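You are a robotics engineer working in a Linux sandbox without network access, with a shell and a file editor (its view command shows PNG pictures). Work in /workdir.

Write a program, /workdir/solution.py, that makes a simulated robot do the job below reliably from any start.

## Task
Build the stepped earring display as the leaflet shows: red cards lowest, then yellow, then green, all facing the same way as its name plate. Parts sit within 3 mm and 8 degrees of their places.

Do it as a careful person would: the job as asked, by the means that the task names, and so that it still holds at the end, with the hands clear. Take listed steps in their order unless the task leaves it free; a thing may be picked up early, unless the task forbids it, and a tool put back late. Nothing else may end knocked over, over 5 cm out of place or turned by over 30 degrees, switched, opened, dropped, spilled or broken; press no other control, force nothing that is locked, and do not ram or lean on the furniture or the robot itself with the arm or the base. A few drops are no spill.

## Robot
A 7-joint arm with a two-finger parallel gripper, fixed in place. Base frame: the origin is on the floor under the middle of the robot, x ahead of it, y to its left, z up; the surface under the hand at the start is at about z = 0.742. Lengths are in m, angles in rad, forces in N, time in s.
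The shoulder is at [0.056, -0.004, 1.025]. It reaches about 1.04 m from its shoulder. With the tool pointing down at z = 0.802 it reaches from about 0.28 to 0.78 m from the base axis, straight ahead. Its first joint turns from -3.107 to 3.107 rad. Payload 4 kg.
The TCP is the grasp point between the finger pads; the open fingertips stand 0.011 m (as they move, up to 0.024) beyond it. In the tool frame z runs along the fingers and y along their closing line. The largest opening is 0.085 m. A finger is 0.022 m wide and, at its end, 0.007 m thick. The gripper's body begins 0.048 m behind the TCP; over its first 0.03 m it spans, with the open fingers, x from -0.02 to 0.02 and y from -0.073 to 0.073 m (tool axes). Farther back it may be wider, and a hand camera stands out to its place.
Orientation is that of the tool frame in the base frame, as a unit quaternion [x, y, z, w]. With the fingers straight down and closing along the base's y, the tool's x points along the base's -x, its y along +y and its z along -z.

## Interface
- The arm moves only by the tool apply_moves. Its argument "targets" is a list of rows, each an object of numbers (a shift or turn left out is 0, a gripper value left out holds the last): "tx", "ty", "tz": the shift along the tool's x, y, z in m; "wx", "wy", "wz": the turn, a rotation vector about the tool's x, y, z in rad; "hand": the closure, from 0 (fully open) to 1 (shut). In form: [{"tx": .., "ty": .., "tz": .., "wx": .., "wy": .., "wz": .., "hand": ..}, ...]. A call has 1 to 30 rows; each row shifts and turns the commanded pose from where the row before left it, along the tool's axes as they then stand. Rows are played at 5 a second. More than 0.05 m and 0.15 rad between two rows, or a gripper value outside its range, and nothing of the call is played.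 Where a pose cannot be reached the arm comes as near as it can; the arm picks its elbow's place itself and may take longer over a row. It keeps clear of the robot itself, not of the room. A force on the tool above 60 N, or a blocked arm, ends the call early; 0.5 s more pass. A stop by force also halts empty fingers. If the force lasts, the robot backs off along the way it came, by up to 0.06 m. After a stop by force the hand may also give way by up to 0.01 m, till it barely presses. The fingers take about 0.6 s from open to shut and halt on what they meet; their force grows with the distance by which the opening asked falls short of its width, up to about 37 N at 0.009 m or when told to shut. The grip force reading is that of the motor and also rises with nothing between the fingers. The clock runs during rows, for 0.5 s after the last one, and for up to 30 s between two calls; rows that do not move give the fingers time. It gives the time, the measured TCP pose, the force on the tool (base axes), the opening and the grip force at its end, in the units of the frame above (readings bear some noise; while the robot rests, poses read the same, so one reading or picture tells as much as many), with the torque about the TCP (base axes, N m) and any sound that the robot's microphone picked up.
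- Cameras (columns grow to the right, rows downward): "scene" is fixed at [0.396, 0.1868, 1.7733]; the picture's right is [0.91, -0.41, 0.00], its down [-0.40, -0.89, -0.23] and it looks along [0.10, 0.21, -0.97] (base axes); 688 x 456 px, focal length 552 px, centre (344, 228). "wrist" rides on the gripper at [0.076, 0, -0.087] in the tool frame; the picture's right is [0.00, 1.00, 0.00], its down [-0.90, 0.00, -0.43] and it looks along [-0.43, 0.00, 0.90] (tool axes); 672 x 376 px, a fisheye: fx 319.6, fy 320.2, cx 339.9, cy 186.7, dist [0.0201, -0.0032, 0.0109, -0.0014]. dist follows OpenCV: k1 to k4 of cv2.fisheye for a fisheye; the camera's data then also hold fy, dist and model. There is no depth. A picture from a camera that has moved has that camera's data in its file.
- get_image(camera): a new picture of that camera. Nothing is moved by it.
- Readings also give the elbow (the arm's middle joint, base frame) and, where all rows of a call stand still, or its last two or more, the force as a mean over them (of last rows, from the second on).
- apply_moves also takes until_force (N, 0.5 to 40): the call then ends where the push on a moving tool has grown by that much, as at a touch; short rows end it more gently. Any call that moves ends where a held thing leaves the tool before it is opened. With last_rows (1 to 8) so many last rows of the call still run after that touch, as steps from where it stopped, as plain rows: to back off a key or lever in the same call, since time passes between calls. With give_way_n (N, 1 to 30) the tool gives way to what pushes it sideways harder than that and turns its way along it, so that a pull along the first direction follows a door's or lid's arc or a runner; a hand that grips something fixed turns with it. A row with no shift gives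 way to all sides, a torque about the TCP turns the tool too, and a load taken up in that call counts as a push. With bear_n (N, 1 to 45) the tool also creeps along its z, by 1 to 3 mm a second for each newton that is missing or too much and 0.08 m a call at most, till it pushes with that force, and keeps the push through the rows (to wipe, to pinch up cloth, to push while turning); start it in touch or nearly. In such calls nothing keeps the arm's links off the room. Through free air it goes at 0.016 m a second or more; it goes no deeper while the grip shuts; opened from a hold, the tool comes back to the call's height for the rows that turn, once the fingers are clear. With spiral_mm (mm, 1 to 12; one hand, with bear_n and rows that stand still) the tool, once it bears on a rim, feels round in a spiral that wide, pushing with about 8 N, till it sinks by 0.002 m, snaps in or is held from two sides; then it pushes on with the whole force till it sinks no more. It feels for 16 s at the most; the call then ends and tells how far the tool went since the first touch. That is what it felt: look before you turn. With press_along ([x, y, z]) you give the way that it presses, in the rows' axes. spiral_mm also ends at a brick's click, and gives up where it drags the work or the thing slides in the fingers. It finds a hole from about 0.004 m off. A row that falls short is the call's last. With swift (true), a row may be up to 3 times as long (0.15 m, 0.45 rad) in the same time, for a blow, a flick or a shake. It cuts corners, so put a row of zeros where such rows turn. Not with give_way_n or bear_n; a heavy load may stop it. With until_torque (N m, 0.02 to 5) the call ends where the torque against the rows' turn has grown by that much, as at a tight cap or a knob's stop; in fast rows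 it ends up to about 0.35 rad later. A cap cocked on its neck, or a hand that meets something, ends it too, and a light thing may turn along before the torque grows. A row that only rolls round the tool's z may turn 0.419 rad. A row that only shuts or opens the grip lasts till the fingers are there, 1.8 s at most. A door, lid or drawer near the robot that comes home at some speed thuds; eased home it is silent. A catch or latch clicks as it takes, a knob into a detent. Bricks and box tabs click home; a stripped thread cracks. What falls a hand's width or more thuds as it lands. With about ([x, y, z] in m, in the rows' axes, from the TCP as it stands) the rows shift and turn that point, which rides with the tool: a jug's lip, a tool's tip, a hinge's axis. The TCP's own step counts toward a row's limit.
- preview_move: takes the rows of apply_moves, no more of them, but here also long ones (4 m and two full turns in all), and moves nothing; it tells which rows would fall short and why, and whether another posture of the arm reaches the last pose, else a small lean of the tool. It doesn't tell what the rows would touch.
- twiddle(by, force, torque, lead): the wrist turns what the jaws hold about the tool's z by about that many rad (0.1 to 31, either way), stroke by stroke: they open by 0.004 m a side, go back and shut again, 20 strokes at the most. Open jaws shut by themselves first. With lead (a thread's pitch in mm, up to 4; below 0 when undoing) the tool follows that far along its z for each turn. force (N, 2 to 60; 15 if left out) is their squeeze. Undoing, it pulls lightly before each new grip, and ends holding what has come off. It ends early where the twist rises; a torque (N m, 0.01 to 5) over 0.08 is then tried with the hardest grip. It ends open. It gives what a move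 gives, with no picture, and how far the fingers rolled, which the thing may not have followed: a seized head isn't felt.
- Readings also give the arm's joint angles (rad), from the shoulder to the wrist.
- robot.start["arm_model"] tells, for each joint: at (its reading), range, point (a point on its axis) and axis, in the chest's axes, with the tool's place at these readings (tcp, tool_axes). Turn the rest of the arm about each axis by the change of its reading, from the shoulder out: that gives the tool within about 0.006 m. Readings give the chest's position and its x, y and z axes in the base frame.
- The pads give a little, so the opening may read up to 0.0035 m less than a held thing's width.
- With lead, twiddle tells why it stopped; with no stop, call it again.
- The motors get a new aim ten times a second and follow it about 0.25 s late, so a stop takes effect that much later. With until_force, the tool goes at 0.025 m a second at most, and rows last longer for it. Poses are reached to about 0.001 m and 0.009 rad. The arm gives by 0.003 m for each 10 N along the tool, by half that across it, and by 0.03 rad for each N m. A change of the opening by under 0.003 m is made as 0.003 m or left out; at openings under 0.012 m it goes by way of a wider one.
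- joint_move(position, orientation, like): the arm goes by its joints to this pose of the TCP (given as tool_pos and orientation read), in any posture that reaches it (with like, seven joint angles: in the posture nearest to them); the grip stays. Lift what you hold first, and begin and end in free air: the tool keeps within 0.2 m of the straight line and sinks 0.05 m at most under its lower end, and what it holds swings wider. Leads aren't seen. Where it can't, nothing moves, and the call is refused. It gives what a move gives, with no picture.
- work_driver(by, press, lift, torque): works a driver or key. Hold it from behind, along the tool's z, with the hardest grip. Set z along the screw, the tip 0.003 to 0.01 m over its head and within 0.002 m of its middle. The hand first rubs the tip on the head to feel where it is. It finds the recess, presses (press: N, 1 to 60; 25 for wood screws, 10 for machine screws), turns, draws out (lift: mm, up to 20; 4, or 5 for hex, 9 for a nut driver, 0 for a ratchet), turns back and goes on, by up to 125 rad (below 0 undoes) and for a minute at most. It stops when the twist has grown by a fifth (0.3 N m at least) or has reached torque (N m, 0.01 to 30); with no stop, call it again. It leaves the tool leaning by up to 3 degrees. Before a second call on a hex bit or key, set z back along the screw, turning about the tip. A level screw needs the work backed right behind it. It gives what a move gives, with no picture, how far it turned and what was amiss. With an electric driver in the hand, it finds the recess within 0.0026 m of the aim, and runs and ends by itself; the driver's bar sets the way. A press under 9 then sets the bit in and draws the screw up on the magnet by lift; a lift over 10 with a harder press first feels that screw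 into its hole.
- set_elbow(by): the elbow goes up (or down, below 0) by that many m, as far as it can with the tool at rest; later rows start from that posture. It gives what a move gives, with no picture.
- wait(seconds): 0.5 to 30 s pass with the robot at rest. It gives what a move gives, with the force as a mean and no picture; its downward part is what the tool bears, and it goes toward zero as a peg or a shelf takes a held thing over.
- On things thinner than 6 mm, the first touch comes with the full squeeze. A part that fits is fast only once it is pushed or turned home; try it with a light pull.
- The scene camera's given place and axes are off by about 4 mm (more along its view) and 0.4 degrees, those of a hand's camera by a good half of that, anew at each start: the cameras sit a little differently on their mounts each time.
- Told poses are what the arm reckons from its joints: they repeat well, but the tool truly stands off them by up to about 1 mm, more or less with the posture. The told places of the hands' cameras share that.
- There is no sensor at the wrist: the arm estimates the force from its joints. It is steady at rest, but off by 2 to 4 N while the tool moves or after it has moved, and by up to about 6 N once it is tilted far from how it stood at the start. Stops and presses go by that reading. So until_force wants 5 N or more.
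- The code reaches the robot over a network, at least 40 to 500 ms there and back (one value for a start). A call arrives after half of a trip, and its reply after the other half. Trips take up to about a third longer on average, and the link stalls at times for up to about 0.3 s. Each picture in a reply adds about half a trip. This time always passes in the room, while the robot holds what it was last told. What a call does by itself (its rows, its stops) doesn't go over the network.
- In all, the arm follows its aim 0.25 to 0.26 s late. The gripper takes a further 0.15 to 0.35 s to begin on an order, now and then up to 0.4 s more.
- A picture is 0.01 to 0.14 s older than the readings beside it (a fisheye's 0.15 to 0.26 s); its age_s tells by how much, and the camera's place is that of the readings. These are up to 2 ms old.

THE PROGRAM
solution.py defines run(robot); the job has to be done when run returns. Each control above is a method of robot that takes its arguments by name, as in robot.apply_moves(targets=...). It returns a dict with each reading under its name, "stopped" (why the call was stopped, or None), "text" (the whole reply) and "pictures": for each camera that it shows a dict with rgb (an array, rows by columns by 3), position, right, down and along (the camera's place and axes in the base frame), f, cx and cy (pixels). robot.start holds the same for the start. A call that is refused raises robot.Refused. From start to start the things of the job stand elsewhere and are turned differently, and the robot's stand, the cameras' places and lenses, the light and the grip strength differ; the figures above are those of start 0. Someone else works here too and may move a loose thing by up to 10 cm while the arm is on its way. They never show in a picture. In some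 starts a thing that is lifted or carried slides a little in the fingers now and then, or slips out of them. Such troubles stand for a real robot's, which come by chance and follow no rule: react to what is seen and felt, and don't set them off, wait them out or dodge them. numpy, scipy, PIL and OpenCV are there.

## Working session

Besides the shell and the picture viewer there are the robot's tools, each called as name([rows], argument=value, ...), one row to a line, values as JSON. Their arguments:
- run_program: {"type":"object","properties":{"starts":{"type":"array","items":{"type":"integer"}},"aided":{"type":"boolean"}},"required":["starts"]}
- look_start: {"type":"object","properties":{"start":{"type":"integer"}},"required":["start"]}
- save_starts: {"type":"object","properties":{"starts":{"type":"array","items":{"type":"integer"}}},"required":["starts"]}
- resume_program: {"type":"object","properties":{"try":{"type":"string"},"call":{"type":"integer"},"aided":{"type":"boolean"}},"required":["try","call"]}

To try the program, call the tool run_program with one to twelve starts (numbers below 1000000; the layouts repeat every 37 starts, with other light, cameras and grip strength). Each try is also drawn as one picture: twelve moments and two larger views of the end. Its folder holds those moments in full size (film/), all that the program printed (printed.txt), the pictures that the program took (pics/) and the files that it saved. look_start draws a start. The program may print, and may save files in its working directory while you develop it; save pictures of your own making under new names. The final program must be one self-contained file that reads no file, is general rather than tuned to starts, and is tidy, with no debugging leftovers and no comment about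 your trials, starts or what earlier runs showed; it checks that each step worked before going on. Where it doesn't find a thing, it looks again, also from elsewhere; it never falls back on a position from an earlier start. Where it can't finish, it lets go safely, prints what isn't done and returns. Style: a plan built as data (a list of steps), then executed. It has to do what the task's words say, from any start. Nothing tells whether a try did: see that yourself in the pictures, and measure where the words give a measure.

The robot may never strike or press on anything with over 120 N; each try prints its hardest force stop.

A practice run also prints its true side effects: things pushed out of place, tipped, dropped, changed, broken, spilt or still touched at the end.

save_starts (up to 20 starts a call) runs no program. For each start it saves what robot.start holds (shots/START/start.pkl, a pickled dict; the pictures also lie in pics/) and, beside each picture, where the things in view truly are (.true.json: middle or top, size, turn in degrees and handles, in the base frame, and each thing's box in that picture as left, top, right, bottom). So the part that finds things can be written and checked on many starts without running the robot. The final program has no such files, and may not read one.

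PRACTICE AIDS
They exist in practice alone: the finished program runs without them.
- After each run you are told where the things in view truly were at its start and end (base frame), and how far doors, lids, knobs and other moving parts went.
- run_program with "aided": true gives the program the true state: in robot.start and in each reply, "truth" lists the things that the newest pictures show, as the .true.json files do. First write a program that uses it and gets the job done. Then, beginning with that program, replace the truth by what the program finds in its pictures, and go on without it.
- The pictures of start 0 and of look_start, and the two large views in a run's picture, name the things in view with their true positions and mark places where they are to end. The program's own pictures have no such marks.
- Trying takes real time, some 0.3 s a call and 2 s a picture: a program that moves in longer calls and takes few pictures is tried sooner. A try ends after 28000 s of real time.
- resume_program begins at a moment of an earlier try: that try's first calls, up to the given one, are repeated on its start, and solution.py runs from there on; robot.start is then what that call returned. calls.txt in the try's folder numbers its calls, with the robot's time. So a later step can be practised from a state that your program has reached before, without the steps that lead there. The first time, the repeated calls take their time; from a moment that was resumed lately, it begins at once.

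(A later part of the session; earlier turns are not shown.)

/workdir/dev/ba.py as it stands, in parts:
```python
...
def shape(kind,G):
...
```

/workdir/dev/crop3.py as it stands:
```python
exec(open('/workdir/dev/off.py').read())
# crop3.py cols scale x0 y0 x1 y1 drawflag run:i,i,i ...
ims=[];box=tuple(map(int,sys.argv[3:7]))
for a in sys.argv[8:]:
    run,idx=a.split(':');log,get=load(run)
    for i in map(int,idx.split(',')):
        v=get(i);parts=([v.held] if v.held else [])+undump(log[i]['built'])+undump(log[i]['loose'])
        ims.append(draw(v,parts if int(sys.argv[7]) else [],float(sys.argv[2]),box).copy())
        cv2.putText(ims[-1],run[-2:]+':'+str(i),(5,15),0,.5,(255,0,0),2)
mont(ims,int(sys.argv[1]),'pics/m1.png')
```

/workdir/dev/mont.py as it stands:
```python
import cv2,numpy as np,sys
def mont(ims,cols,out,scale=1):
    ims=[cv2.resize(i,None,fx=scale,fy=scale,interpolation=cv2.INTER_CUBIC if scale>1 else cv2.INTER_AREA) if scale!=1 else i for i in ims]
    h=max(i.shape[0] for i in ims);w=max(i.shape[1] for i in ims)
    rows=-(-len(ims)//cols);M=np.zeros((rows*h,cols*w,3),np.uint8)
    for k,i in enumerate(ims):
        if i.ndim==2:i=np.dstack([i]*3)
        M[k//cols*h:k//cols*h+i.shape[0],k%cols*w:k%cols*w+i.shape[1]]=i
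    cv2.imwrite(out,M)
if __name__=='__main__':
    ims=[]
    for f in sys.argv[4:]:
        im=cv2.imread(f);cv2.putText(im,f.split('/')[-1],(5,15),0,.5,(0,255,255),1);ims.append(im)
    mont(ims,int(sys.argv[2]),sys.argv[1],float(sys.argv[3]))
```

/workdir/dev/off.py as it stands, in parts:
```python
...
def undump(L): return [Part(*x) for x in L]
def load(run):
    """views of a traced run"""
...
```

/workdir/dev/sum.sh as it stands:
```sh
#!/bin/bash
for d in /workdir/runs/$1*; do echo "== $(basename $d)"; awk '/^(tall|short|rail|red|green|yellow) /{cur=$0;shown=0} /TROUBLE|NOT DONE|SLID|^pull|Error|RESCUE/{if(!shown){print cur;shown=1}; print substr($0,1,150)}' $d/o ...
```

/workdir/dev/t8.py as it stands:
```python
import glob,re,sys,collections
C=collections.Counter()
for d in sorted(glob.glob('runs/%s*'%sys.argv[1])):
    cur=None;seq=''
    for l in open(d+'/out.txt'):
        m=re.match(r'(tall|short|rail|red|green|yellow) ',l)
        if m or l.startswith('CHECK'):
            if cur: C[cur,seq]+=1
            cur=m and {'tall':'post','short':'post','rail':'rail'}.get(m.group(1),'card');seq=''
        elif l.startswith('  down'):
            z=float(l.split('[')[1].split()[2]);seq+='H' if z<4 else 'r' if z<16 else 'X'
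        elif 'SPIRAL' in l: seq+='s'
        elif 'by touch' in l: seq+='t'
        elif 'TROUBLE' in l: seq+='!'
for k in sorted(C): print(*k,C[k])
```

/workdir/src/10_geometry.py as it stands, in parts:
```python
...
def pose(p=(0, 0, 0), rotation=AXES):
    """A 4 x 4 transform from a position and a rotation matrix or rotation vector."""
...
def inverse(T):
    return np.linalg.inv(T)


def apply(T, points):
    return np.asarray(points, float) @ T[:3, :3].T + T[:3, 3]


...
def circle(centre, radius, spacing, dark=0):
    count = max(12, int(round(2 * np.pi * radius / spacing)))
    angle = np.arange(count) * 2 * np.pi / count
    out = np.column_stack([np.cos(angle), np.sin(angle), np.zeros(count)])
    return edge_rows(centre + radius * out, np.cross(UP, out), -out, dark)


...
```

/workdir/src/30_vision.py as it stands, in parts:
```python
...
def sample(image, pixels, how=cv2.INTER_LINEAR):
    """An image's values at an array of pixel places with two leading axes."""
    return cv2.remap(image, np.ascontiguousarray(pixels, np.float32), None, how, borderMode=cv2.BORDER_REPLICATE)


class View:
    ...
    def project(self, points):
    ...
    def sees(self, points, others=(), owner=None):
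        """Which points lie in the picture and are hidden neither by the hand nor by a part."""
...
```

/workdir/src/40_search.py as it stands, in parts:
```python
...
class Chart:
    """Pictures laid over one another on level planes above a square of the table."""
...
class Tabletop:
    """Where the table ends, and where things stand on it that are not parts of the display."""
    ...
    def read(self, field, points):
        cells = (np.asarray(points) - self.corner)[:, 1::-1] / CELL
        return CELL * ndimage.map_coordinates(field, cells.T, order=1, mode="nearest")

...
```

run_program(starts=[84,85,55,56,96,105,45,50,54,60,62,67])

```text
start 84: the program ran to its end; ended at 987 s after 493 calls; force stops 0; side effects: none; picture: runs/018_start84/film.png
truly, at the start (base frame, m): display base middle [0.697, 0.311, 0.753], turned -61.0 degrees; short post middle [0.828, 0.114, 0.76], turned 130.0 degrees; short post middle [0.905, 0.015, 0.76], turned -65.0 degrees; tall post middle [0.737, 0.067, 0.775], turned 174.0 degrees; tall post middle [0.686, -0.016, 0.775], turned -7.0 degrees; card rail middle [0.465, 0.191, 0.746], turned 120.0 degrees; card rail middle [0.539, 0.164, 0.746], turned -58.0 degrees; card rail middle [0.561, 0.248, 0.746], turned -60.0 degrees; red earring card middle [0.467, 0.504, 0.773], turned -59.0 degrees; red earring card middle [0.403, 0.377, 0.773], turned -59.0 degrees; red earring card middle [0.558, 0.469, 0.773], turned -59.0 degrees; yellow earring card middle [0.364, 0.442, 0.773], turned -59.0 degrees; yellow earring card middle [0.506, 0.438, 0.773], turned -59.0 degrees; yellow earring card middle [0.57, 0.565, 0.773], turned -59.0 degrees; green earring card middle [0.416, 0.473, 0.773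], turned -59.0 degrees; green earring card middle [0.518, 0.535, 0.773], turned -59.0 degrees
truly, at the end (base frame, m): display base middle [0.665, 0.289, 0.753], turned -61.0 degrees; short post middle [0.614, 0.38, 0.776], turned -142.0 degrees; tall post middle [0.662, 0.407, 0.791], turned 173.0 degrees; card rail middle [0.713, 0.315, 0.822], turned -61.0 degrees; card rail middle [0.665, 0.289, 0.792], turned 119.0 degrees; card rail middle [0.617, 0.261, 0.762], turned -61.0 degrees; red earring card middle [0.616, 0.261, 0.789], turned -61.0 degrees; red earring card middle [0.586, 0.315, 0.789], turned -61.0 degrees; red earring card middle [0.647, 0.206, 0.789], turned -61.0 degrees; yellow earring card middle [0.634, 0.343, 0.819], turned -61.0 degrees; yellow earring card middle [0.664, 0.289, 0.819], turned -61.0 degrees; green earring card middle [0.713, 0.316, 0.849], turned -61.0 degrees; green earring card middle [0.743, 0.261, 0.849], turned -61.0 degrees; green earring card middle [0.68, 0.368, 0.849], turned -61.0 degrees; leaflet middle [0.924, 0.418, 0.871], turned -68.0 degrees
cpu 69 pics 159

start 85: the program ran to its end; ended at 1269 s after 601 calls; force stops 0; side effects: none; picture: runs/018_start85/film.png
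truly, at the start (base frame, m): display base middle [0.581, 0.45, 0.758], turned 136.0 degrees; short post middle [0.607, 0.21, 0.765], turned 118.0 degrees; short post middle [0.69, 0.319, 0.765], turned 97.0 degrees; tall post middle [0.657, 0.134, 0.78], turned -132.0 degrees; tall post middle [0.502, 0.233, 0.78], turned -108.0 degrees; card rail middle [0.35, 0.359, 0.751], turned -53.0 degrees; card rail middle [0.405, 0.378, 0.751], turned -49.0 degrees; card rail middle [0.433, 0.429, 0.751], turned -47.0 degrees; red earring card middle [0.299, 0.647, 0.778], turned -49.0 degrees; red earring card middle [0.258, 0.511, 0.778], turned -49.0 degrees; red earring card middle [0.394, 0.628, 0.778], turned -49.0 degrees; yellow earring card middle [0.208, 0.569, 0.778], turned -49.0 degrees; yellow earring card middle [0.349, 0.589, 0.778], turned -49.0 degrees; yellow earring card middle [0.391, 0.725, 0.778], turned -49.0 degrees; green earring card middle [0.254, 0.608, 0.778], turned -49.0 degrees; green earring card middle [0.345, 0.686, 0.778], turned -49.0 degrees
truly, at the end (base frame, m): display base middle [0.553, 0.422, 0.758], turned 136.0 degrees; short post middle [0.478, 0.495, 0.781], turned -61.0 degrees; short post middle [0.629, 0.35, 0.781], turned -112.0 degrees; tall post middle [0.44, 0.455, 0.796], turned -101.0 degrees; tall post middle [0.592, 0.31, 0.796], turned 14.0 degrees; card rail middle [0.516, 0.383, 0.827], turned -44.0 degrees; card rail middle [0.553, 0.422, 0.797], turned -44.0 degrees; card rail middle [0.591, 0.462, 0.767], turned 136.0 degrees; red earring card middle [0.591, 0.461, 0.794], turned 137.0 degrees; red earring card middle [0.635, 0.42, 0.794], turned 136.0 degrees; red earring card middle [0.546, 0.504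, 0.794], turned 136.0 degrees; yellow earring card middle [0.418, 0.511, 0.744], turned 42.0 degrees; yellow earring card middle [0.598, 0.38, 0.824], turned 136.0 degrees; yellow earring card middle [0.553, 0.423, 0.824], turned 136.0 degrees; green earring card middle [0.56, 0.34, 0.854], turned 136.0 degrees; green earring card middle [0.472, 0.426, 0.854], turned 136.0 degrees
cpu 154 pics 200

start 55: the program ran to its end; ended at 970 s after 468 calls; force stops 0; side effects: none; picture: runs/018_start55/film.png
truly, at the start (base frame, m): display base middle [0.443, 0.565, 0.757], turned -51.0 degrees; short post middle [0.712, 0.317, 0.764], turned -57.0 degrees; short post middle [0.648, 0.404, 0.764], turned -42.0 degrees; tall post middle [0.448, 0.259, 0.779], turned -94.0 degrees; tall post middle [0.572, 0.368, 0.779], turned 41.0 degrees; card rail middle [0.289, 0.358, 0.75], turned -41.0 degrees; card rail middle [0.289, 0.433, 0.75], turned -45.0 degrees; card rail middle [0.349, 0.465, 0.75], turned -41.0 degrees; red earring card middle [0.182, 0.67, 0.777], turned -41.0 degrees; red earring card middle [0.16, 0.529, 0.777], turned -41.0 degrees; red earring card middle [0.279, 0.664, 0.777], turned -41.0 degrees; yellow earring card middle [0.103, 0.579, 0.777], turned -41.0 degrees; yellow earring card middle [0.239, 0.619, 0.777], turned -41.0 degrees; yellow earring card middle [0.262, 0.76, 0.777], turned -41.0 degrees; green earring card middle [0.143, 0.625, 0.777], turned -41.0 degrees; green earring card middle [0.222, 0.715, 0.777], turned -41.0 degrees
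truly, at the end (base frame, m): display base middle [0.419, 0.535, 0.757], turned -51.0 degrees; short post middle [0.485, 0.454, 0.78], turned 163.0 degrees; tall post middle [0.528, 0.488, 0.795], turned 65.0 degrees; tall post middle [0.395, 0.652, 0.795], turned -130.0 degrees; card rail middle [0.461, 0.57, 0.826], turned 129.0 degrees; card rail middle [0.419, 0.535, 0.796], turned 129.0 degrees; card rail middle [0.376, 0.5, 0.766], turned 129.0 degrees; red earring card middle [0.375, 0.5, 0.793], turned -51.0 degrees; red earring card middle [0.337, 0.548, 0.793], turned -51.0 degrees; red earring card middle [0.417, 0.454, 0.793], turned -51.0 degrees; yellow earring card middle [0.42, 0.535, 0.823], turned -51.0 degrees; yellow earring card middle [0.458, 0.486, 0.823], turned -51.0 degrees; green earring card middle [0.462, 0.572, 0.853], turned -51.0 degrees; green earring card middle [0.501, 0.522, 0.853], turned -51.0 degrees; green earring card middle [0.422, 0.619, 0.853], turned -51.0 degrees; leaflet middle [0.647, 0.711, 0.874], turned -48.0 degrees
cpu 66 pics 151

start 56: the program ran to its end; ended at 1005 s after 454 calls; force stops 0; side effects: none; picture: runs/018_start56/film.png
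truly, at the start (base frame, m): display base middle [0.622, 0.411, 0.757], turned -52.0 degrees; short post middle [0.756, 0.292, 0.764], turned 6.0 degrees; short post middle [0.708, 0.032, 0.764], turned 96.0 degrees; tall post middle [0.635, 0.18, 0.779], turned 116.0 degrees; tall post middle [0.601, 0.044, 0.779], turned -167.0 degrees; card rail middle [0.429, 0.252, 0.75], turned -56.0 degrees; card rail middle [0.482, 0.295, 0.75], turned -60.0 degrees; card rail middle [0.529, 0.332, 0.75], turned -53.0 degrees; red earring card middle [0.394, 0.573, 0.777], turned -53.0 degrees; red earring card middle [0.345, 0.439, 0.777], turned -53.0 degrees; red earring card middle [0.488, 0.549, 0.777], turned -53.0 degrees; yellow earring card middle [0.299, 0.5, 0.777], turned -53.0 degrees; yellow earring card middle [0.44, 0.512, 0.777], turned -53.0 degrees; yellow earring card middle [0.489, 0.646, 0.777], turned -53.0 degrees; green earring card middle [0.346, 0.536, 0.777], turned -53.0 degrees; green earring card middle [0.442, 0.609, 0.777], turned -53.0 degrees
truly, at the end (base frame, m): display base middle [0.594, 0.385, 0.757], turned -52.0 degrees; short post middle [0.53, 0.468, 0.78], turned 59.0 degrees; short post middle [0.659, 0.302, 0.78], turned 45.0 degrees; tall post middle [0.573, 0.502, 0.795], turned -11.0 degrees; tall post middle [0.702, 0.336, 0.795], turned 126.0 degrees; card rail middle [0.638, 0.42, 0.826], turned 128.0 degrees; card rail middle [0.594, 0.385, 0.796], turned 128.0 degrees; card rail middle [0.55, 0.351, 0.766], turned -52.0 degrees; red earring card middle [0.55, 0.351, 0.793], turned -52.0 degrees; red earring card middle [0.512, 0.4, 0.793], turned -52.0 degrees; red earring card middle [0.589, 0.302, 0.793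], turned -52.0 degrees; yellow earring card middle [0.555, 0.434, 0.823], turned -52.0 degrees; yellow earring card middle [0.594, 0.385, 0.823], turned -52.0 degrees; yellow earring card middle [0.632, 0.335, 0.823], turned -52.0 degrees; green earring card middle [0.639, 0.42, 0.853], turned -52.0 degrees; green earring card middle [0.676, 0.371, 0.853], turned -52.0 degrees
cpu 66 pics 147

start 96: the program ran to its end; ended at 1123 s after 537 calls; force stops 0; side effects: none; picture: runs/018_start96/film.png
truly, at the start (base frame, m): display base middle [0.473, 0.539, 0.76], turned 138.0 degrees; short post middle [0.662, 0.415, 0.767], turned 108.0 degrees; short post middle [0.667, 0.479, 0.767], turned -119.0 degrees; tall post middle [0.586, 0.383, 0.782], turned -154.0 degrees; tall post middle [0.565, 0.299, 0.782], turned -40.0 degrees; card rail middle [0.243, 0.404, 0.753], turned -40.0 degrees; card rail middle [0.296, 0.438, 0.753], turned -42.0 degrees; card rail middle [0.349, 0.468, 0.753], turned -44.0 degrees; red earring card middle [0.175, 0.672, 0.78], turned -42.0 degrees; red earring card middle [0.151, 0.532, 0.78], turned -42.0 degrees; red earring card middle [0.271, 0.666, 0.78], turned -42.0 degrees; yellow earring card middle [0.094, 0.582, 0.78], turned -42.0 degrees; yellow earring card middle [0.231, 0.621, 0.78], turned -42.0 degrees; yellow earring card middle [0.255, 0.761, 0.78], turned -42.0 degrees; green earring card middle [0.134, 0.627, 0.78], turned -42.0 degrees; green earring card middle [0.215, 0.716, 0.78], turned -42.0 degrees
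truly, at the end (base frame, m): display base middle [0.449, 0.51, 0.76], turned 138.0 degrees; short post middle [0.371, 0.58, 0.783], turned -72.0 degrees; tall post middle [0.491, 0.399, 0.798], turned -16.0 degrees; tall post middle [0.335, 0.539, 0.798], turned 98.0 degrees; card rail middle [0.413, 0.47, 0.829], turned 138.0 degrees; card rail middle [0.45, 0.51, 0.799], turned -42.0 degrees; card rail middle [0.486, 0.55, 0.769], turned -42.0 degrees; red earring card middle [0.44, 0.593, 0.796], turned 138.0 degrees; red earring card middle [0.532, 0.509, 0.796], turned 138.0 degrees; red earring card middle [0.486, 0.55, 0.796], turned 138.0 degrees; yellow earring card middle [0.496, 0.468, 0.826], turned 138.0 degrees; yellow earring card middle [0.45, 0.511, 0.826], turned 138.0 degrees; yellow earring card middle [0.404, 0.552, 0.826], turned 138.0 degrees; green earring card middle [0.459, 0.429, 0.856], turned 138.0 degrees; green earring card middle [0.367, 0.511, 0.856], turned 138.0 degrees; green earring card middle [0.413, 0.47, 0.856], turned 138.0 degrees
cpu 89 pics 175

start 105: the program ran to its end; ended at 1004 s after 485 calls; force stops 0; side effects: none; picture: runs/018_start105/film.png
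truly, at the start (base frame, m): display base middle [0.394, 0.589, 0.759], turned 138.0 degrees; short post middle [0.537, 0.427, 0.766], turned -160.0 degrees; short post middle [0.5, 0.393, 0.766], turned 152.0 degrees; tall post middle [0.638, 0.366, 0.781], turned 1.0 degrees; tall post middle [0.445, 0.298, 0.781], turned 122.0 degrees; card rail middle [0.234, 0.379, 0.752], turned -34.0 degrees; card rail middle [0.253, 0.456, 0.752], turned -44.0 degrees; card rail middle [0.347, 0.467, 0.752], turned 141.0 degrees; red earring card middle [0.08, 0.695, 0.779], turned -37.0 degrees; red earring card middle [0.069, 0.553, 0.779], turned -37.0 degrees; red earring card middle [0.177, 0.698, 0.779], turned -37.0 degrees; yellow earring card middle [0.009, 0.599, 0.779], turned -37.0 degrees; yellow earring card middle [0.141, 0.65, 0.779], turned -37.0 degrees; yellow earring card middle [0.152, 0.791, 0.779], turned -37.0 degrees; green earring card middle [0.044, 0.647, 0.779], turned -37.0 degrees; green earring card middle [0.116, 0.743, 0.779], turned -37.0 degrees
truly, at the end (base frame, m): display base middle [0.373, 0.557, 0.759], turned 137.0 degrees; short post middle [0.296, 0.628, 0.782], turned 37.0 degrees; short post middle [0.451, 0.486, 0.782], turned 170.0 degrees; tall post middle [0.259, 0.588, 0.797], turned 18.0 degrees; tall post middle [0.414, 0.445, 0.797], turned -100.0 degrees; card rail middle [0.337, 0.516, 0.828], turned -42.0 degrees; card rail middle [0.374, 0.557, 0.798], turned -43.0 degrees; card rail middle [0.411, 0.597, 0.768], turned -43.0 degrees; red earring card middle [0.411, 0.596, 0.795], turned 137.0 degrees; red earring card middle [0.457, 0.555, 0.795], turned 137.0 degrees; red earring card middle [0.366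, 0.638, 0.795], turned 137.0 degrees; yellow earring card middle [0.374, 0.558, 0.825], turned 138.0 degrees; yellow earring card middle [0.42, 0.516, 0.825], turned 137.0 degrees; yellow earring card middle [0.328, 0.599, 0.825], turned 137.0 degrees; green earring card middle [0.338, 0.516, 0.855], turned 137.0 degrees; green earring card middle [0.292, 0.558, 0.855], turned 138.0 degrees
cpu 67 pics 154

start 45: the program ran to its end; ended at 858 s after 404 calls; force stops 0; side effects: none; picture: runs/018_start45/film.png
truly, at the start (base frame, m): display base middle [0.382, 0.464, 0.749], turned -43.0 degrees; short post middle [0.622, 0.339, 0.756], turned 173.0 degrees; short post middle [0.424, 0.197, 0.756], turned -107.0 degrees; tall post middle [0.451, 0.278, 0.771], turned -30.0 degrees; tall post middle [0.492, 0.054, 0.771], turned -163.0 degrees; card rail middle [0.255, 0.248, 0.742], turned -44.0 degrees; card rail middle [0.302, 0.299, 0.742], turned -50.0 degrees; card rail middle [0.323, 0.359, 0.742], turned -41.0 degrees; red earring card middle [0.142, 0.568, 0.769], turned -41.0 degrees; red earring card middle [0.121, 0.427, 0.769], turned -41.0 degrees; red earring card middle [0.239, 0.563, 0.769], turned -41.0 degrees; yellow earring card middle [0.064, 0.477, 0.769], turned -41.0 degrees; yellow earring card middle [0.2, 0.518, 0.769], turned -41.0 degrees; yellow earring card middle [0.221, 0.658, 0.769], turned -41.0 degrees; green earring card middle [0.103, 0.523, 0.769], turned -41.0 degrees; green earring card middle [0.182, 0.613, 0.769], turned -41.0 degrees
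truly, at the end (base frame, m): display base middle [0.382, 0.464, 0.749], turned -43.0 degrees; short post middle [0.459, 0.393, 0.772], turned 175.0 degrees; short post middle [0.304, 0.534, 0.772], turned -180.0 degrees; tall post middle [0.342, 0.575, 0.787], turned -58.0 degrees; tall post middle [0.496, 0.434, 0.787], turned -86.0 degrees; card rail middle [0.419, 0.505, 0.818], turned 137.0 degrees; card rail middle [0.382, 0.464, 0.788], turned 138.0 degrees; card rail middle [0.344, 0.424, 0.758], turned 138.0 degrees; red earring card middle [0.298, 0.466, 0.785], turned -43.0 degrees; red earring card middle [0.344, 0.423, 0.785], turned -43.0 degrees; red earring card middle [0.39, 0.382, 0.785], turned -42.0 degrees; yellow earring card middle [0.427, 0.423, 0.815], turned -42.0 degrees; yellow earring card middle [0.381, 0.464, 0.815], turned -43.0 degrees; yellow earring card middle [0.336, 0.506, 0.815], turned -42.0 degrees; green earring card middle [0.419, 0.505, 0.845], turned -43.0 degrees; green earring card middle [0.465, 0.463, 0.845], turned -43.0 degrees
cpu 62 pics 136

start 50: the program ran to its end; ended at 1100 s after 533 calls; force stops 0; side effects: none; picture: runs/018_start50/film.png
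truly, at the start (base frame, m): display base middle [0.394, 0.483, 0.758], turned -32.0 degrees; short post middle [0.526, 0.322, 0.765], turned 149.0 degrees; short post middle [0.581, 0.288, 0.765], turned 117.0 degrees; tall post middle [0.529, 0.128, 0.78], turned -2.0 degrees; tall post middle [0.604, 0.482, 0.78], turned -79.0 degrees; card rail middle [0.199, 0.313, 0.751], turned -27.0 degrees; card rail middle [0.234, 0.365, 0.751], turned -28.0 degrees; card rail middle [0.311, 0.376, 0.751], turned -30.0 degrees; red earring card middle [0.076, 0.574, 0.778], turned -30.0 degrees; red earring card middle [0.082, 0.432, 0.778], turned -30.0 degrees; red earring card middle [0.172, 0.588, 0.778], turned -30.0 degrees; yellow earring card middle [0.016, 0.471, 0.778], turned -30.0 degrees; yellow earring card middle [0.142, 0.536, 0.778], turned -30.0 degrees; yellow earring card middle [0.137, 0.678, 0.778], turned -30.0 degrees; green earring card middle [0.046, 0.522, 0.778], turned -30.0 degrees; green earring card middle [0.107, 0.626, 0.778], turned -30.0 degrees
truly, at the end (base frame, m): display base middle [0.394, 0.483, 0.758], turned -32.0 degrees; short post middle [0.305, 0.539, 0.781], turned -122.0 degrees; short post middle [0.484, 0.428, 0.781], turned 40.0 degrees; tall post middle [0.334, 0.586, 0.796], turned -34.0 degrees; tall post middle [0.512, 0.475, 0.796], turned -25.0 degrees; card rail middle [0.423, 0.531, 0.827], turned 148.0 degrees; card rail middle [0.394, 0.484, 0.797], turned -32.0 degrees; card rail middle [0.365, 0.437, 0.767], turned 148.0 degrees; red earring card middle [0.365, 0.437, 0.794], turned -32.0 degrees; red earring card middle [0.312, 0.47, 0.794], turned -32.0 degrees; red earring card middle [0.418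, 0.404, 0.794], turned -32.0 degrees; yellow earring card middle [0.447, 0.451, 0.824], turned -32.0 degrees; yellow earring card middle [0.394, 0.484, 0.824], turned -32.0 degrees; yellow earring card middle [0.341, 0.516, 0.824], turned -32.0 degrees; green earring card middle [0.423, 0.53, 0.854], turned -32.0 degrees; green earring card middle [0.371, 0.563, 0.854], turned -32.0 degrees
cpu 155 pics 182

start 54: the program ran to its end; ended at 734 s after 405 calls; force stops 0; side effects: none; picture: runs/018_start54/film.png
truly, at the start (base frame, m): display base middle [0.415, 0.48, 0.761], turned -40.0 degrees; short post middle [0.473, 0.199, 0.768], turned 57.0 degrees; short post middle [0.58, 0.281, 0.768], turned -128.0 degrees; tall post middle [0.68, 0.352, 0.783], turned -175.0 degrees; tall post middle [0.438, 0.124, 0.783], turned 7.0 degrees; card rail middle [0.247, 0.278, 0.754], turned -41.0 degrees; card rail middle [0.286, 0.328, 0.754], turned -42.0 degrees; card rail middle [0.374, 0.346, 0.754], turned -37.0 degrees; red earring card middle [0.142, 0.557, 0.781], turned -37.0 degrees; red earring card middle [0.129, 0.416, 0.781], turned -37.0 degrees; red earring card middle [0.239, 0.559, 0.781], turned -37.0 degrees; yellow earring card middle [0.069, 0.462, 0.781], turned -37.0 degrees; yellow earring card middle [0.202, 0.511, 0.781], turned -37.0 degrees; yellow earring card middle [0.214, 0.652, 0.781], turned -37.0 degrees; green earring card middle [0.105, 0.509, 0.781], turned -37.0 degrees; green earring card middle [0.178, 0.605, 0.781], turned -37.0 degrees
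truly, at the end (base frame, m): display base middle [0.415, 0.48, 0.761], turned -40.0 degrees; short post middle [0.335, 0.547, 0.784], turned -12.0 degrees; short post middle [0.496, 0.412, 0.784], turned 150.0 degrees; tall post middle [0.369, 0.589, 0.799], turned 11.0 degrees; tall post middle [0.531, 0.455, 0.799], turned -32.0 degrees; card rail middle [0.45, 0.522, 0.83], turned 140.0 degrees; card rail middle [0.415, 0.479, 0.8], turned 140.0 degrees; card rail middle [0.381, 0.437, 0.77], turned -40.0 degrees; red earring card middle [0.381, 0.437, 0.797], turned -40.0 degrees; red earring card middle [0.333, 0.476, 0.797], turned -40.0 degrees; red earring card middle [0.428, 0.398, 0.797], turned -39.0 degrees; yellow earring card middle [0.368, 0.519, 0.827], turned -40.0 degrees; yellow earring card middle [0.463, 0.439, 0.827], turned -40.0 degrees; yellow earring card middle [0.415, 0.479, 0.827], turned -40.0 degrees; green earring card middle [0.402, 0.561, 0.857], turned -40.0 degrees; green earring card middle [0.45, 0.521, 0.857], turned -40.0 degrees
cpu 59 pics 137

start 60: the program ran to its end; ended at 1008 s after 490 calls; force stops 0; side effects: none; picture: runs/018_start60/film.png
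truly, at the start (base frame, m): display base middle [0.438, 0.434, 0.748], turned -41.0 degrees; short post middle [0.46, 0.237, 0.755], turned -76.0 degrees; short post middle [0.648, 0.394, 0.755], turned 102.0 degrees; tall post middle [0.62, 0.134, 0.77], turned 114.0 degrees; tall post middle [0.542, 0.314, 0.77], turned -72.0 degrees; card rail middle [0.255, 0.256, 0.741], turned -44.0 degrees; card rail middle [0.315, 0.273, 0.741], turned -43.0 degrees; card rail middle [0.341, 0.361, 0.741], turned -37.0 degrees; red earring card middle [0.139, 0.561, 0.768], turned -41.0 degrees; red earring card middle [0.119, 0.421, 0.768], turned -41.0 degrees; red earring card middle [0.236, 0.557, 0.768], turned -41.0 degrees; yellow earring card middle [0.061, 0.47, 0.768], turned -41.0 degrees; yellow earring card middle [0.197, 0.512, 0.768], turned -41.0 degrees; yellow earring card middle [0.217, 0.652, 0.768], turned -41.0 degrees; green earring card middle [0.1, 0.516, 0.768], turned -41.0 degrees; green earring card middle [0.178, 0.607, 0.768], turned -41.0 degrees
truly, at the end (base frame, m): display base middle [0.438, 0.435, 0.748], turned -41.0 degrees; short post middle [0.359, 0.504, 0.771], turned 3.0 degrees; short post middle [0.517, 0.366, 0.771], turned 17.0 degrees; tall post middle [0.553, 0.407, 0.786], turned 73.0 degrees; tall post middle [0.394, 0.545, 0.786], turned -112.0 degrees; card rail middle [0.474, 0.476, 0.817], turned 139.0 degrees; card rail middle [0.438, 0.435, 0.787], turned -41.0 degrees; card rail middle [0.403, 0.393, 0.757], turned 139.0 degrees; red earring card middle [0.356, 0.434, 0.784], turned -41.0 degrees; red earring card middle [0.403, 0.393, 0.784], turned -41.0 degrees; red earring card middle [0.45, 0.353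, 0.784], turned -41.0 degrees; yellow earring card middle [0.485, 0.395, 0.814], turned -41.0 degrees; yellow earring card middle [0.391, 0.475, 0.814], turned -41.0 degrees; yellow earring card middle [0.438, 0.435, 0.814], turned -41.0 degrees; green earring card middle [0.473, 0.476, 0.844], turned -40.0 degrees; green earring card middle [0.521, 0.436, 0.844], turned -41.0 degrees
cpu 73 pics 161

start 62: the program ran to its end; ended at 993 s after 468 calls; force stops 0; side effects: none; picture: runs/018_start62/film.png
truly, at the start (base frame, m): display base middle [0.497, 0.353, 0.749], turned -60.0 degrees; short post middle [0.52, 0.173, 0.756], turned 127.0 degrees; short post middle [0.548, 0.052, 0.756], turned -105.0 degrees; tall post middle [0.578, -0.007, 0.771], turned 127.0 degrees; tall post middle [0.573, 0.207, 0.771], turned -174.0 degrees; card rail middle [0.369, 0.133, 0.742], turned 139.0 degrees; card rail middle [0.59, 0.153, 0.742], turned 38.0 degrees; card rail middle [0.398, 0.256, 0.742], turned -52.0 degrees; red earring card middle [0.263, 0.53, 0.769], turned -56.0 degrees; red earring card middle [0.206, 0.4, 0.769], turned -56.0 degrees; red earring card middle [0.356, 0.501, 0.769], turned -56.0 degrees; yellow earring card middle [0.164, 0.463, 0.769], turned -56.0 degrees; yellow earring card middle [0.306, 0.467, 0.769], turned -56.0 degrees; yellow earring card middle [0.363, 0.597, 0.769], turned -56.0 degrees; green earring card middle [0.214, 0.497, 0.769], turned -56.0 degrees; green earring card middle [0.313, 0.564, 0.769], turned -56.0 degrees
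truly, at the end (base frame, m): display base middle [0.497, 0.353, 0.749], turned -60.0 degrees; short post middle [0.549, 0.261, 0.772], turned -24.0 degrees; tall post middle [0.596, 0.289, 0.787], turned -23.0 degrees; tall post middle [0.493, 0.471, 0.787], turned 126.0 degrees; card rail middle [0.544, 0.38, 0.818], turned 120.0 degrees; card rail middle [0.496, 0.353, 0.788], turned -60.0 degrees; card rail middle [0.449, 0.325, 0.758], turned 119.0 degrees; red earring card middle [0.448, 0.325, 0.785], turned -61.0 degrees; red earring card middle [0.419, 0.379, 0.785], turned -61.0 degrees; red earring card middle [0.479, 0.272, 0.785], turned -61.0 degrees; yellow earring card middle [0.527, 0.299, 0.815], turned -60.0 degrees; yellow earring card middle [0.496, 0.353, 0.815], turned -60.0 degrees; yellow earring card middle [0.465, 0.407, 0.815], turned -60.0 degrees; green earring card middle [0.574, 0.326, 0.845], turned -60.0 degrees; green earring card middle [0.544, 0.38, 0.845], turned -60.0 degrees; green earring card middle [0.513, 0.434, 0.845], turned -61.0 degrees
cpu 66 pics 151

start 67: the program ran to its end; ended at 952 s after 471 calls; force stops 0; side effects: none; picture: runs/018_start67/film.png
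truly, at the start (base frame, m): display base middle [0.343, 0.487, 0.762], turned -36.0 degrees; short post middle [0.46, 0.227, 0.769], turned -105.0 degrees; short post middle [0.441, 0.328, 0.769], turned 81.0 degrees; tall post middle [0.501, 0.42, 0.784], turned -85.0 degrees; tall post middle [0.352, 0.208, 0.784], turned -58.0 degrees; card rail middle [0.206, 0.289, 0.755], turned -38.0 degrees; card rail middle [0.253, 0.326, 0.755], turned -39.0 degrees; card rail middle [0.28, 0.381, 0.755], turned -35.0 degrees; red earring card middle [0.059, 0.6, 0.782], turned -38.0 degrees; red earring card middle [0.044, 0.459, 0.782], turned -38.0 degrees; red earring card middle [0.156, 0.6, 0.782], turned -38.0 degrees; yellow earring card middle [-0.015, 0.506, 0.782], turned -38.0 degrees; yellow earring card middle [0.119, 0.553, 0.782], turned -38.0 degrees; yellow earring card middle [0.134, 0.694, 0.782], turned -38.0 degrees; green earring card middle [0.022, 0.553, 0.782], turned -38.0 degrees; green earring card middle [0.096, 0.647, 0.782], turned -38.0 degrees
truly, at the end (base frame, m): display base middle [0.343, 0.487, 0.762], turned -36.0 degrees; short post middle [0.427, 0.425, 0.785], turned 174.0 degrees; short post middle [0.258, 0.548, 0.785], turned 75.0 degrees; tall post middle [0.29, 0.592, 0.8], turned -76.0 degrees; tall post middle [0.46, 0.469, 0.8], turned -34.0 degrees; card rail middle [0.375, 0.531, 0.831], turned 144.0 degrees; card rail middle [0.343, 0.487, 0.801], turned -36.0 degrees; card rail middle [0.311, 0.442, 0.771], turned 144.0 degrees; red earring card middle [0.311, 0.442, 0.798], turned -36.0 degrees; red earring card middle [0.261, 0.479, 0.798], turned -36.0 degrees; red earring card middle [0.361, 0.406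, 0.798], turned -36.0 degrees; yellow earring card middle [0.394, 0.45, 0.828], turned -36.0 degrees; yellow earring card middle [0.293, 0.524, 0.828], turned -36.0 degrees; yellow earring card middle [0.342, 0.486, 0.828], turned -36.0 degrees; green earring card middle [0.424, 0.495, 0.858], turned -36.0 degrees; green earring card middle [0.375, 0.531, 0.858], turned -36.0 degrees
cpu 67 pics 153
```

```bash
cd /workdir && dev/sum.sh 018 | uniq | cut -c1-110; python dev/t8.py 018
```

```text
== 018_start105
rail [ 0.   -0.06  0.02] 242.1
pull 47.4 82.2 [-23.  -36.3  -0. ]
pulled [-19.9 -33.    2.8] [3.5, 4.1, 2.3] None
red card [ 0.06 -0.06  0.02] 788.1
RESCUE leaning 4
RESCUE leaning 2
RESCUE leaning 0
spirals 0 placed 16
== 018_start45
red card [ 0.06 -0.06  0.02] 718.1
RESCUE leaning 1
RESCUE leaning 0
spirals 0 placed 16
== 018_start50
tall post [0.1  0.06 0.02] 107.0
  slide 11.9 0.24 0.66  held 20 [ -0.1  -0.1 -12.    0.3   0.4   0. ] 0.66 21.6 SLID
green card [-0.06  0.06  0.08] 340.0
TROUBLE the part has slipped out of the fingers
  stock 8 RESCUE missing ['green card']
green card [0.06 0.06 0.08] 487.8
TROUBLE no green card is found
  stock 6 RESCUE missing ['green card']
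TROUBLE no green card is found
  stock 6 RESCUE missing ['green card']
TROUBLE no green card is found
  stock 6 RESCUE missing ['green card']
TROUBLE no green card is found
  stock 6 RESCUE missing ['green card']
TROUBLE no green card is found
NOT DONE fit the right green card FAILED
red card [ 0.06 -0.06  0.02] 898.3
RESCUE leaning 4
RESCUE leaning 2
RESCUE leaning 0
spirals 0 placed 20
== 018_start54
red card [ 0.06 -0.06  0.02] 640.1
RESCUE leaning 1
RESCUE leaning 0
spirals 0 placed 16
== 018_start55
rail [ 0.   -0.06  0.02] 245.6
pull 55.9 83.0 [-26.1 -34.1  -0. ]
pulled [-24.3 -31.5   1. ] [5.8, 6.6, 0.7] None
red card [ 0.06 -0.06  0.02] 760.7
RESCUE leaning 3
RESCUE leaning 1
NOT DONE set the cards upright some cards keep leaning
spirals 0 placed 16
== 018_start56
rail [ 0.   -0.06  0.02] 248.6
pull 58.0 56.9 [-32.1 -28.6   0. ]
pulled [-29.  -26.6   1.1] [2.9, 1.8, -1.0] None
red card [ 0.06 -0.06  0.02] 798.2
RESCUE leaning 4
RESCUE leaning 1
RESCUE leaning 0
spirals 0 placed 16
== 018_start60
green card [0.   0.06 0.08] 394.1
  SLID by touch 6.0
  SLID by touch -0.7
green card [0.06 0.06 0.08] 518.0
TROUBLE the part has slipped out of the fingers
red card [ 0.06 -0.06  0.02] 825.9
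RESCUE leaning 4
RESCUE leaning 1
RESCUE leaning 0
spirals 1 placed 17
== 018_start62
short post [-0.1   0.    0.02] 158.5
  slide 1.4 0.31 0.56  held 28 [-0.1 -0.1 -1.4  0.2 -0.3  0. ] 0.58 21.6 SLID
yellow card [0.06 0.   0.05] 587.9
  SLID by touch 4.9
red card [ 0.06 -0.06  0.02] 732.5
RESCUE leaning 4
RESCUE leaning 2
RESCUE leaning 1
NOT DONE set the cards upright some cards keep leaning
spirals 0 placed 16
== 018_start67
red card [ 0.06 -0.06  0.02] 751.5
RESCUE leaning 3
RESCUE leaning 2
RESCUE leaning 1
NOT DONE set the cards upright some cards keep leaning
spirals 0 placed 16
== 018_start84
rail [ 0.   -0.06  0.02] 223.5
pull 70.1 96.2 [-35.3 -24.5  -0. ]
pulled [-32.4 -22.3   1.6] [7.0, 1.7, -0.1] None
red card [ 0.06 -0.06  0.02] 789.9
RESCUE leaning 4
RESCUE leaning 1
NOT DONE set the cards upright some cards keep leaning
spirals 1 placed 16
== 018_start85
rail [ 0.   -0.06  0.02] 236.4
pull 52.7 62.0 [-30.9 -29.9   0. ]
pulled [-28.3 -27.9   2.4] [6.1, 5.9, 2.8] None
yellow card [-0.06  0.    0.05] 523.6
TROUBLE the part has slipped out of the fingers
  stock 5 RESCUE missing ['yellow card']
yellow card [0.06 0.   0.05] 725.6
TROUBLE no yellow card is found
  stock 3 RESCUE missing ['yellow card']
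TROUBLE no yellow card is found
  stock 3 RESCUE missing ['yellow card']
TROUBLE no yellow card is found
  stock 3 RESCUE missing ['yellow card']
TROUBLE no yellow card is found
  stock 3 RESCUE missing ['yellow card']
TROUBLE no yellow card is found
NOT DONE fit the right yellow card FAILED
red card [-0.06 -0.06  0.02] 913.2
  SLID by touch 4.4
  SLID by touch 0.0
red card [ 0.06 -0.06  0.02] 1059.6
RESCUE leaning 6
RESCUE leaning 1
RESCUE leaning 0
spirals 0 placed 20
== 018_start96
rail [ 0.   -0.06  0.02] 236.0
TROUBLE the rail is not where it was
pull 45.3 85.9 [-27.  -33.5  -0.1]
pulled [-25.3 -31.2   0.3] [4.8, 4.2, -1.0] None
red card [ 0.06 -0.06  0.02] 941.2
RESCUE leaning 3
RESCUE leaning 1
NOT DONE set the cards upright some cards keep leaning
spirals 0 placed 17
card !!!!! 2
card !H 3
card H 73
card rH 15
card rrH 1
card rrXtrrrtrrrsH 1
card rrrH 2
card rrrrH 7
card rrrrrH 2
card rtH 1
card rtrrrrrtH 1
post H 48
rail !H 1
rail H 33
rail rrH 1
rail rrrsH 1
```

```bash
cd /workdir && for s in 85 50 60; do grep -B9 -A3 "slipped" runs/018_start$s/out.txt | cut -c1-120; grep -B2 -A1 "left the tool" runs/018_start$s/moves.txt | cut -c1-230; done; python - <<'E'
exec(open('/workdir/dev/off.py').read())
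for r in ('018*t85','018*t50'):
    log,get=load(r);print([i for i,e in enumerate(log) if 'look_again' in e['tag']][:8])
E
```

```text
  display [ 0.  -0.3  0.3  0.1  0.   0.4] 0.84
  down [-0.7 -0.8  0.9 -0.9  2.1  4.4] [0.2, -1.1, 1.8] [0.29, -0.15, 0.39]
  cage 5.9
 PLACED 87 [  -0.3    2.6    0.5 -106.7   -0.3   -1. ] 0.67 0.62
yellow card [-0.06  0.    0.05] 523.6
 take cost 0.8 pitch -0 lean 0.0 0.1
  part 88 [ 0.5  0.3  0.  -0.   0.   3.7] 0.82
  part 89 [-0.1 -0.1  0.  -0.  -0.  -4.5] 0.76
  shut 2.3 [1.7, -0.6, 0.6]
TROUBLE the part has slipped out of the fingers
 PLACED 98 [  -0.8    2.9   -0.5 -101.8   -0.    -2.2] 0.17 0.00
  stock 5 RESCUE missing ['yellow card']
 take cost 0.8 pitch 0 lean 0.5 0.1
266 apply_moves 3 t 541.7 [209.4 567.9 814.2] q [ 1.4   0.87  0.18  1.28 -0.17  1.   -2.06] F [1.7, -0.6, 0.6] op 0.0023 
267 apply_moves 7 t 543.8 [209.  568.3 834.4] q [ 1.41  0.85  0.18  1.26 -0.16  1.04 -2.07] F [1.6, -1.0, -0.1] op 0.0023 
269 apply_moves 30 t 548.4 [411.5 514.2 918.2] q [ 0.91  0.86 -0.14  0.95  0.1   1.33 -0.48] F [1.7, 0.4, -0.5] op 0.0 stopped in row 19: the held thing left the tool; the commanded pose is now the measured one
270 apply_moves 5 t 550.0 [411.3 514.5 987.9] q [ 0.92  0.83 -0.14  0.79  0.1   1.52 -0.47] F [0.1, -0.2, 0.2] op 0.0 
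  slide 0.0 0.74 0.74  held 57 [-0.   0.   0.1  0.  -0.5  1.7] 0.75 26.0 
  display [ 0.6  0.3  1.1  0.  -0.   0.7] 0.88
  down [-0.4  0.5  0.  -0.4  1.6  2.3] [1.2, -0.6, 1.5] [0.18, 0.2, 0.06]
 PLACED 59 [ 0.4  0.6  0.1 -0.  -0.  -1.1] 0.88 0.86
green card [-0.06  0.06  0.08] 340.0
 take cost 0.0 pitch 0 lean 0.0 0.0
  part 60 [ 0.3  0.1  0.1 -0.   0.   2.6] 0.82
  part 61 [-0.1 -0.1  0.2 -0.  -0.   1.4] 0.82
  shut 2.3 [1.3, 0.2, 1.8]
TROUBLE the part has slipped out of the fingers
 PLACED 70 [  0.3  -2.4  -0.3 128.    0.1  -1.1] 0.09 0.03
  stock 8 RESCUE missing ['green card']
 take cost 0.0 pitch -0 lean 0.4 0.0
175 apply_moves 3 t 351.7 [112.7 484.  814.1] q [ 1.39  0.7  -0.11  1.68  0.1   0.77 -2.07] F [1.3, 0.2, 1.8] op 0.0023 
176 apply_moves 7 t 353.7 [112.8 484.  834.2] q [ 1.39  0.66 -0.11  1.66  0.09  0.82 -2.06] F [2.2, -0.1, -0.5] op 0.0023 
178 apply_moves 13 t 356.6 [293.2 584.1 919.4] q [ 1.15  0.87 -0.1   0.92  0.08  1.35 -1.78] F [3.2, -0.9, 1.7] op 0.0 stopped in row 10: the held thing left the tool; the commanded pose is now the measured one
179 apply_moves 5 t 358.2 [292.9 583.8 989.1] q [ 1.16  0.84 -0.1   0.75  0.07  1.55 -1.77] F [-0.4, -0.2, 0.3] op 0.0 
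  SPIRAL None [-0.0008, -0.0002, -0.0003]
  down [-0.3  0.2 -0.2  4.3 -2.4 29. ] [1.6, -2.9, 7.6] [0.23, -0.33, -0.17]
  cage 6.0
 PLACED 81 [-1.1 -0.7  0.1 15.   0.2 19.5] 0.78 0.75
green card [0.06 0.06 0.08] 518.0
 take cost 0.0 pitch -0 lean 0.0 0.1
  part 82 [ -0.1  -0.8  -0.    0.   -0.  -31.9] 0.81
  part 83 [ 0.1 -0.1 -0.1  0.  -0.   1. ] 0.82
  shut 2.4 [0.4, 1.6, -0.2]
TROUBLE the part has slipped out of the fingers
 PLACED 92 [ 0.4 -2.8  0.4 99.4  0.8 -4.9] 0.19 -0.09
  stock 7  []
 take cost 0.0 pitch 0 lean 5.1 0.1
246 apply_moves 3 t 531.4 [177.9 606.5 803.8] q [ 1.41  0.96  0.09  1.12 -0.08  1.07 -2.03] F [0.4, 1.6, -0.2] op 0.0024 
247 apply_moves 6 t 533.3 [177.9 606.6 823.8] q [ 1.42  0.94  0.09  1.1  -0.08  1.11 -2.04] F [-1.2, 0.1, -0.7] op 0.0024 
249 apply_moves 17 t 535.1 [209.6 600.9 882.3] q [ 1.36  0.88  0.09  1.02 -0.08  1.25 -1.99] F [-0.6, 1.1, 0.5] op 0.0 stopped in row 4: the held thing left the tool; the commanded pose is now the measured one
250 apply_moves 6 t 537.1 [209.  600.5 972.1] q [ 1.36  0.82  0.1   0.85 -0.08  1.49 -2.  ] F [-1.6, 1.1, -1.3] op 0.0 
[91, 92, 93, 94, 95, 96, 97, 98]
[63, 64, 65, 66, 67, 68, 69, 70]
```

```bash
cd /workdir && python dev/crop3.py 2 1.0 0 0 672 376 0 '018*t85:94,96' '018*t50:66,68'; grep -h "left the tool" runs/01[5-8]*/moves.txt | sed 's/.*apply_moves \([0-9]*\) t \([0-9.]*\) \(\[[^]]*\]\).*stopped in row \([0-9]*\).*/\1 \2 \3 \4/'
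```

```text
18 155.6 [635.6 194.1 850.3] 5
10 227.8 [486.3 447.  841.8] 6
17 92.9 [389.  524.5 868.2] 12
6 388.7 [314.  435.9 828.6] 6
6 637.0 [526.7 589.4 840.6] 5
13 356.6 [293.2 584.1 919.4] 10
17 535.1 [209.6 600.9 882.3] 4
30 548.4 [411.5 514.2 918.2] 19
```

View /workdir/pics/m1.png

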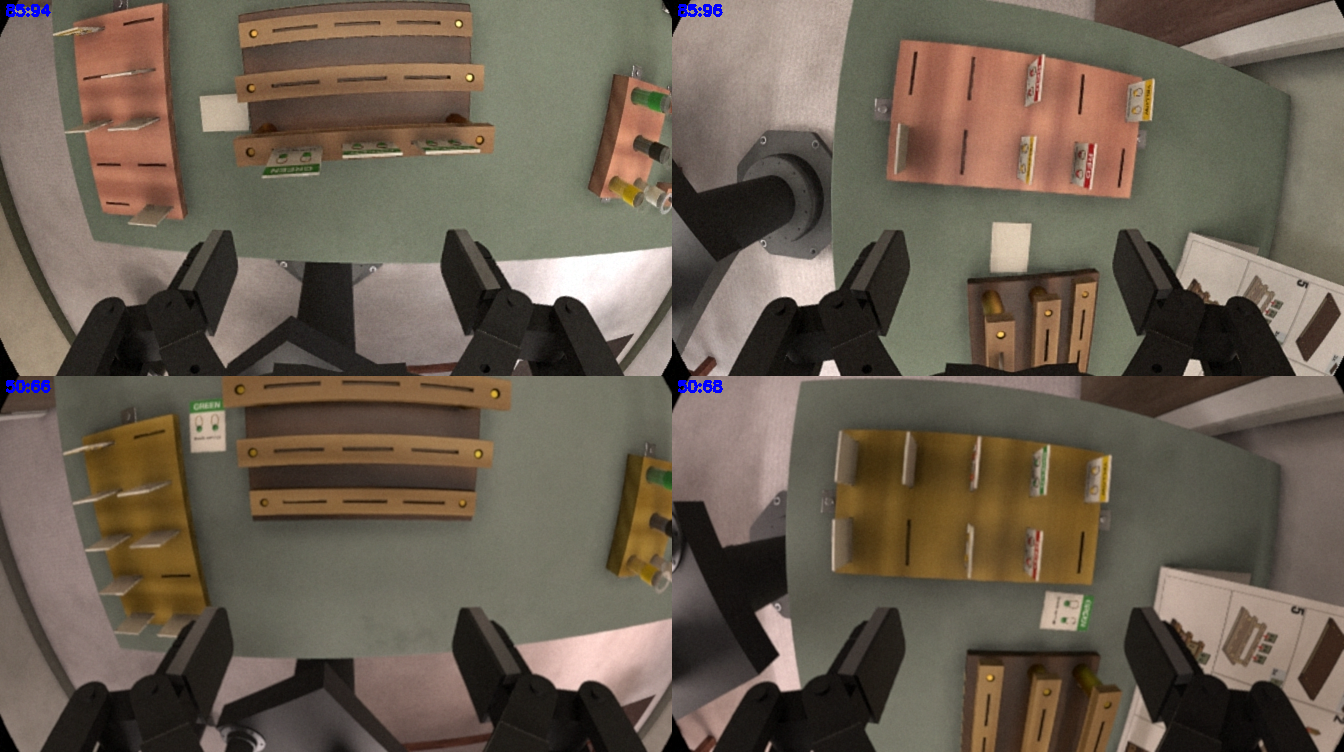

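```bash
cd /workdir && cat > dev/t9.py <<'E'
exec(open('/workdir/dev/off.py').read())
ims=[]
for r in sys.argv[1:]:
    log,get=load(r);k=[i for i,e in enumerate(log) if e['loose']][0];e=log[k+2]
    views=[get(i,e['mount']) for i in range(11)]
    parts=undump(e['built'])+undump(e['loose']);b=parts[0].middle;sh=np.array([0.056,-0.004])
    F=pose((*b[:2],e['table']),(0,0,np.arctan2(*(b[:2]-sh)[::-1])-np.pi/2))
    xs=np.arange(-.55,.65,.003);ys=np.arange(.25,-.75,-.003)
    P=apply(F,np.stack([*np.meshgrid(xs,ys),np.zeros((len(ys),len(xs)))],-1))
    L=[]
    for v in views:
        s=v.sees(P.reshape(-1,3)).reshape(P.shape[:2]);im=sample(v.rgb,v.project(P));im[~s]=np.nan;L.append(im)
    im=np.nan_to_num(np.nanmedian(L,0)).astype(np.uint8)[:,:,::-1].copy()
    top=Tabletop(Chart(views,apply(F,(0,-.08,0)),.5),parts)
    for f,c in((top.room,(0,0,255)),(top.inland,(255,0,0))):
        m=(f(P.reshape(-1,3))>0.001).reshape(P.shape[:2]);im[m&~ndimage.binary_erosion(m)]=c
    s=apply(inverse(F),(*sh,0));cv2.circle(im,(int((s[0]+.55)/.003),int((.25-s[1])/.003)),5,(0,255,255),-1)
    ims.append(im)
mont(ims,3,'pics/m1.png')
E
python -W ignore dev/t9.py '018*t85' '018*t50' '018*t84' '018*t45' '018*t62' '018*t105'
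```

```text
(no output)
```

View /workdir/pics/m1.png

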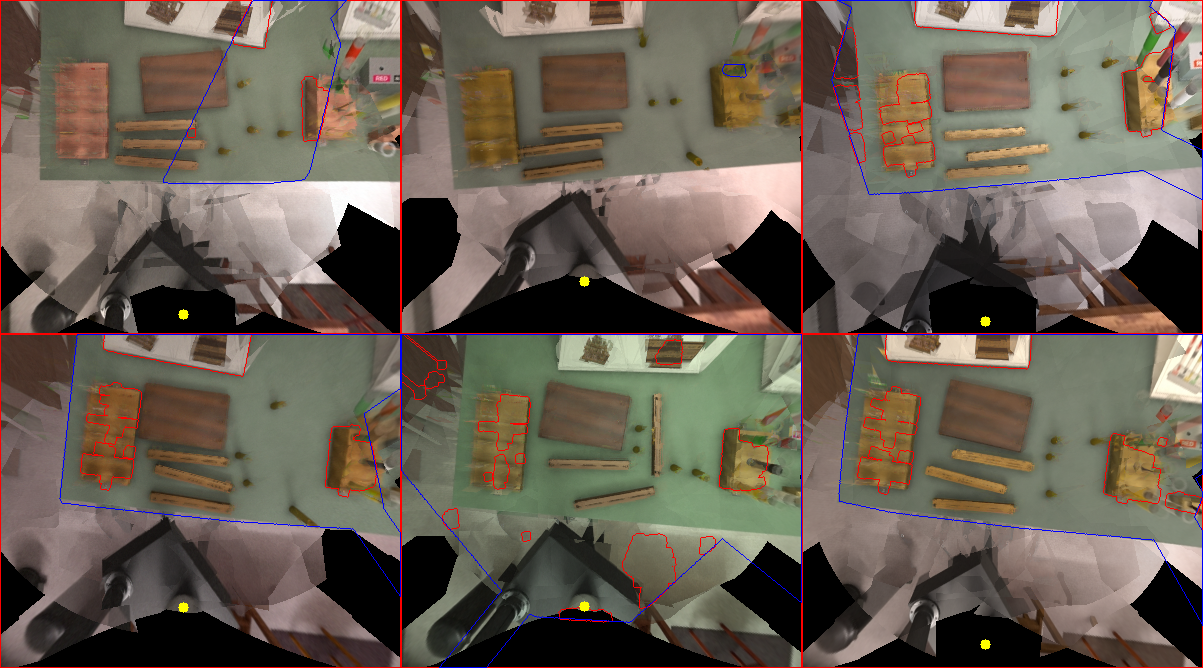

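```bash
cd /workdir && python dev/crop3.py 2 1.0 0 0 672 376 0 '018*t50:3,4,5,10' '018*t45:3,5'
```

```text
(no output)
```

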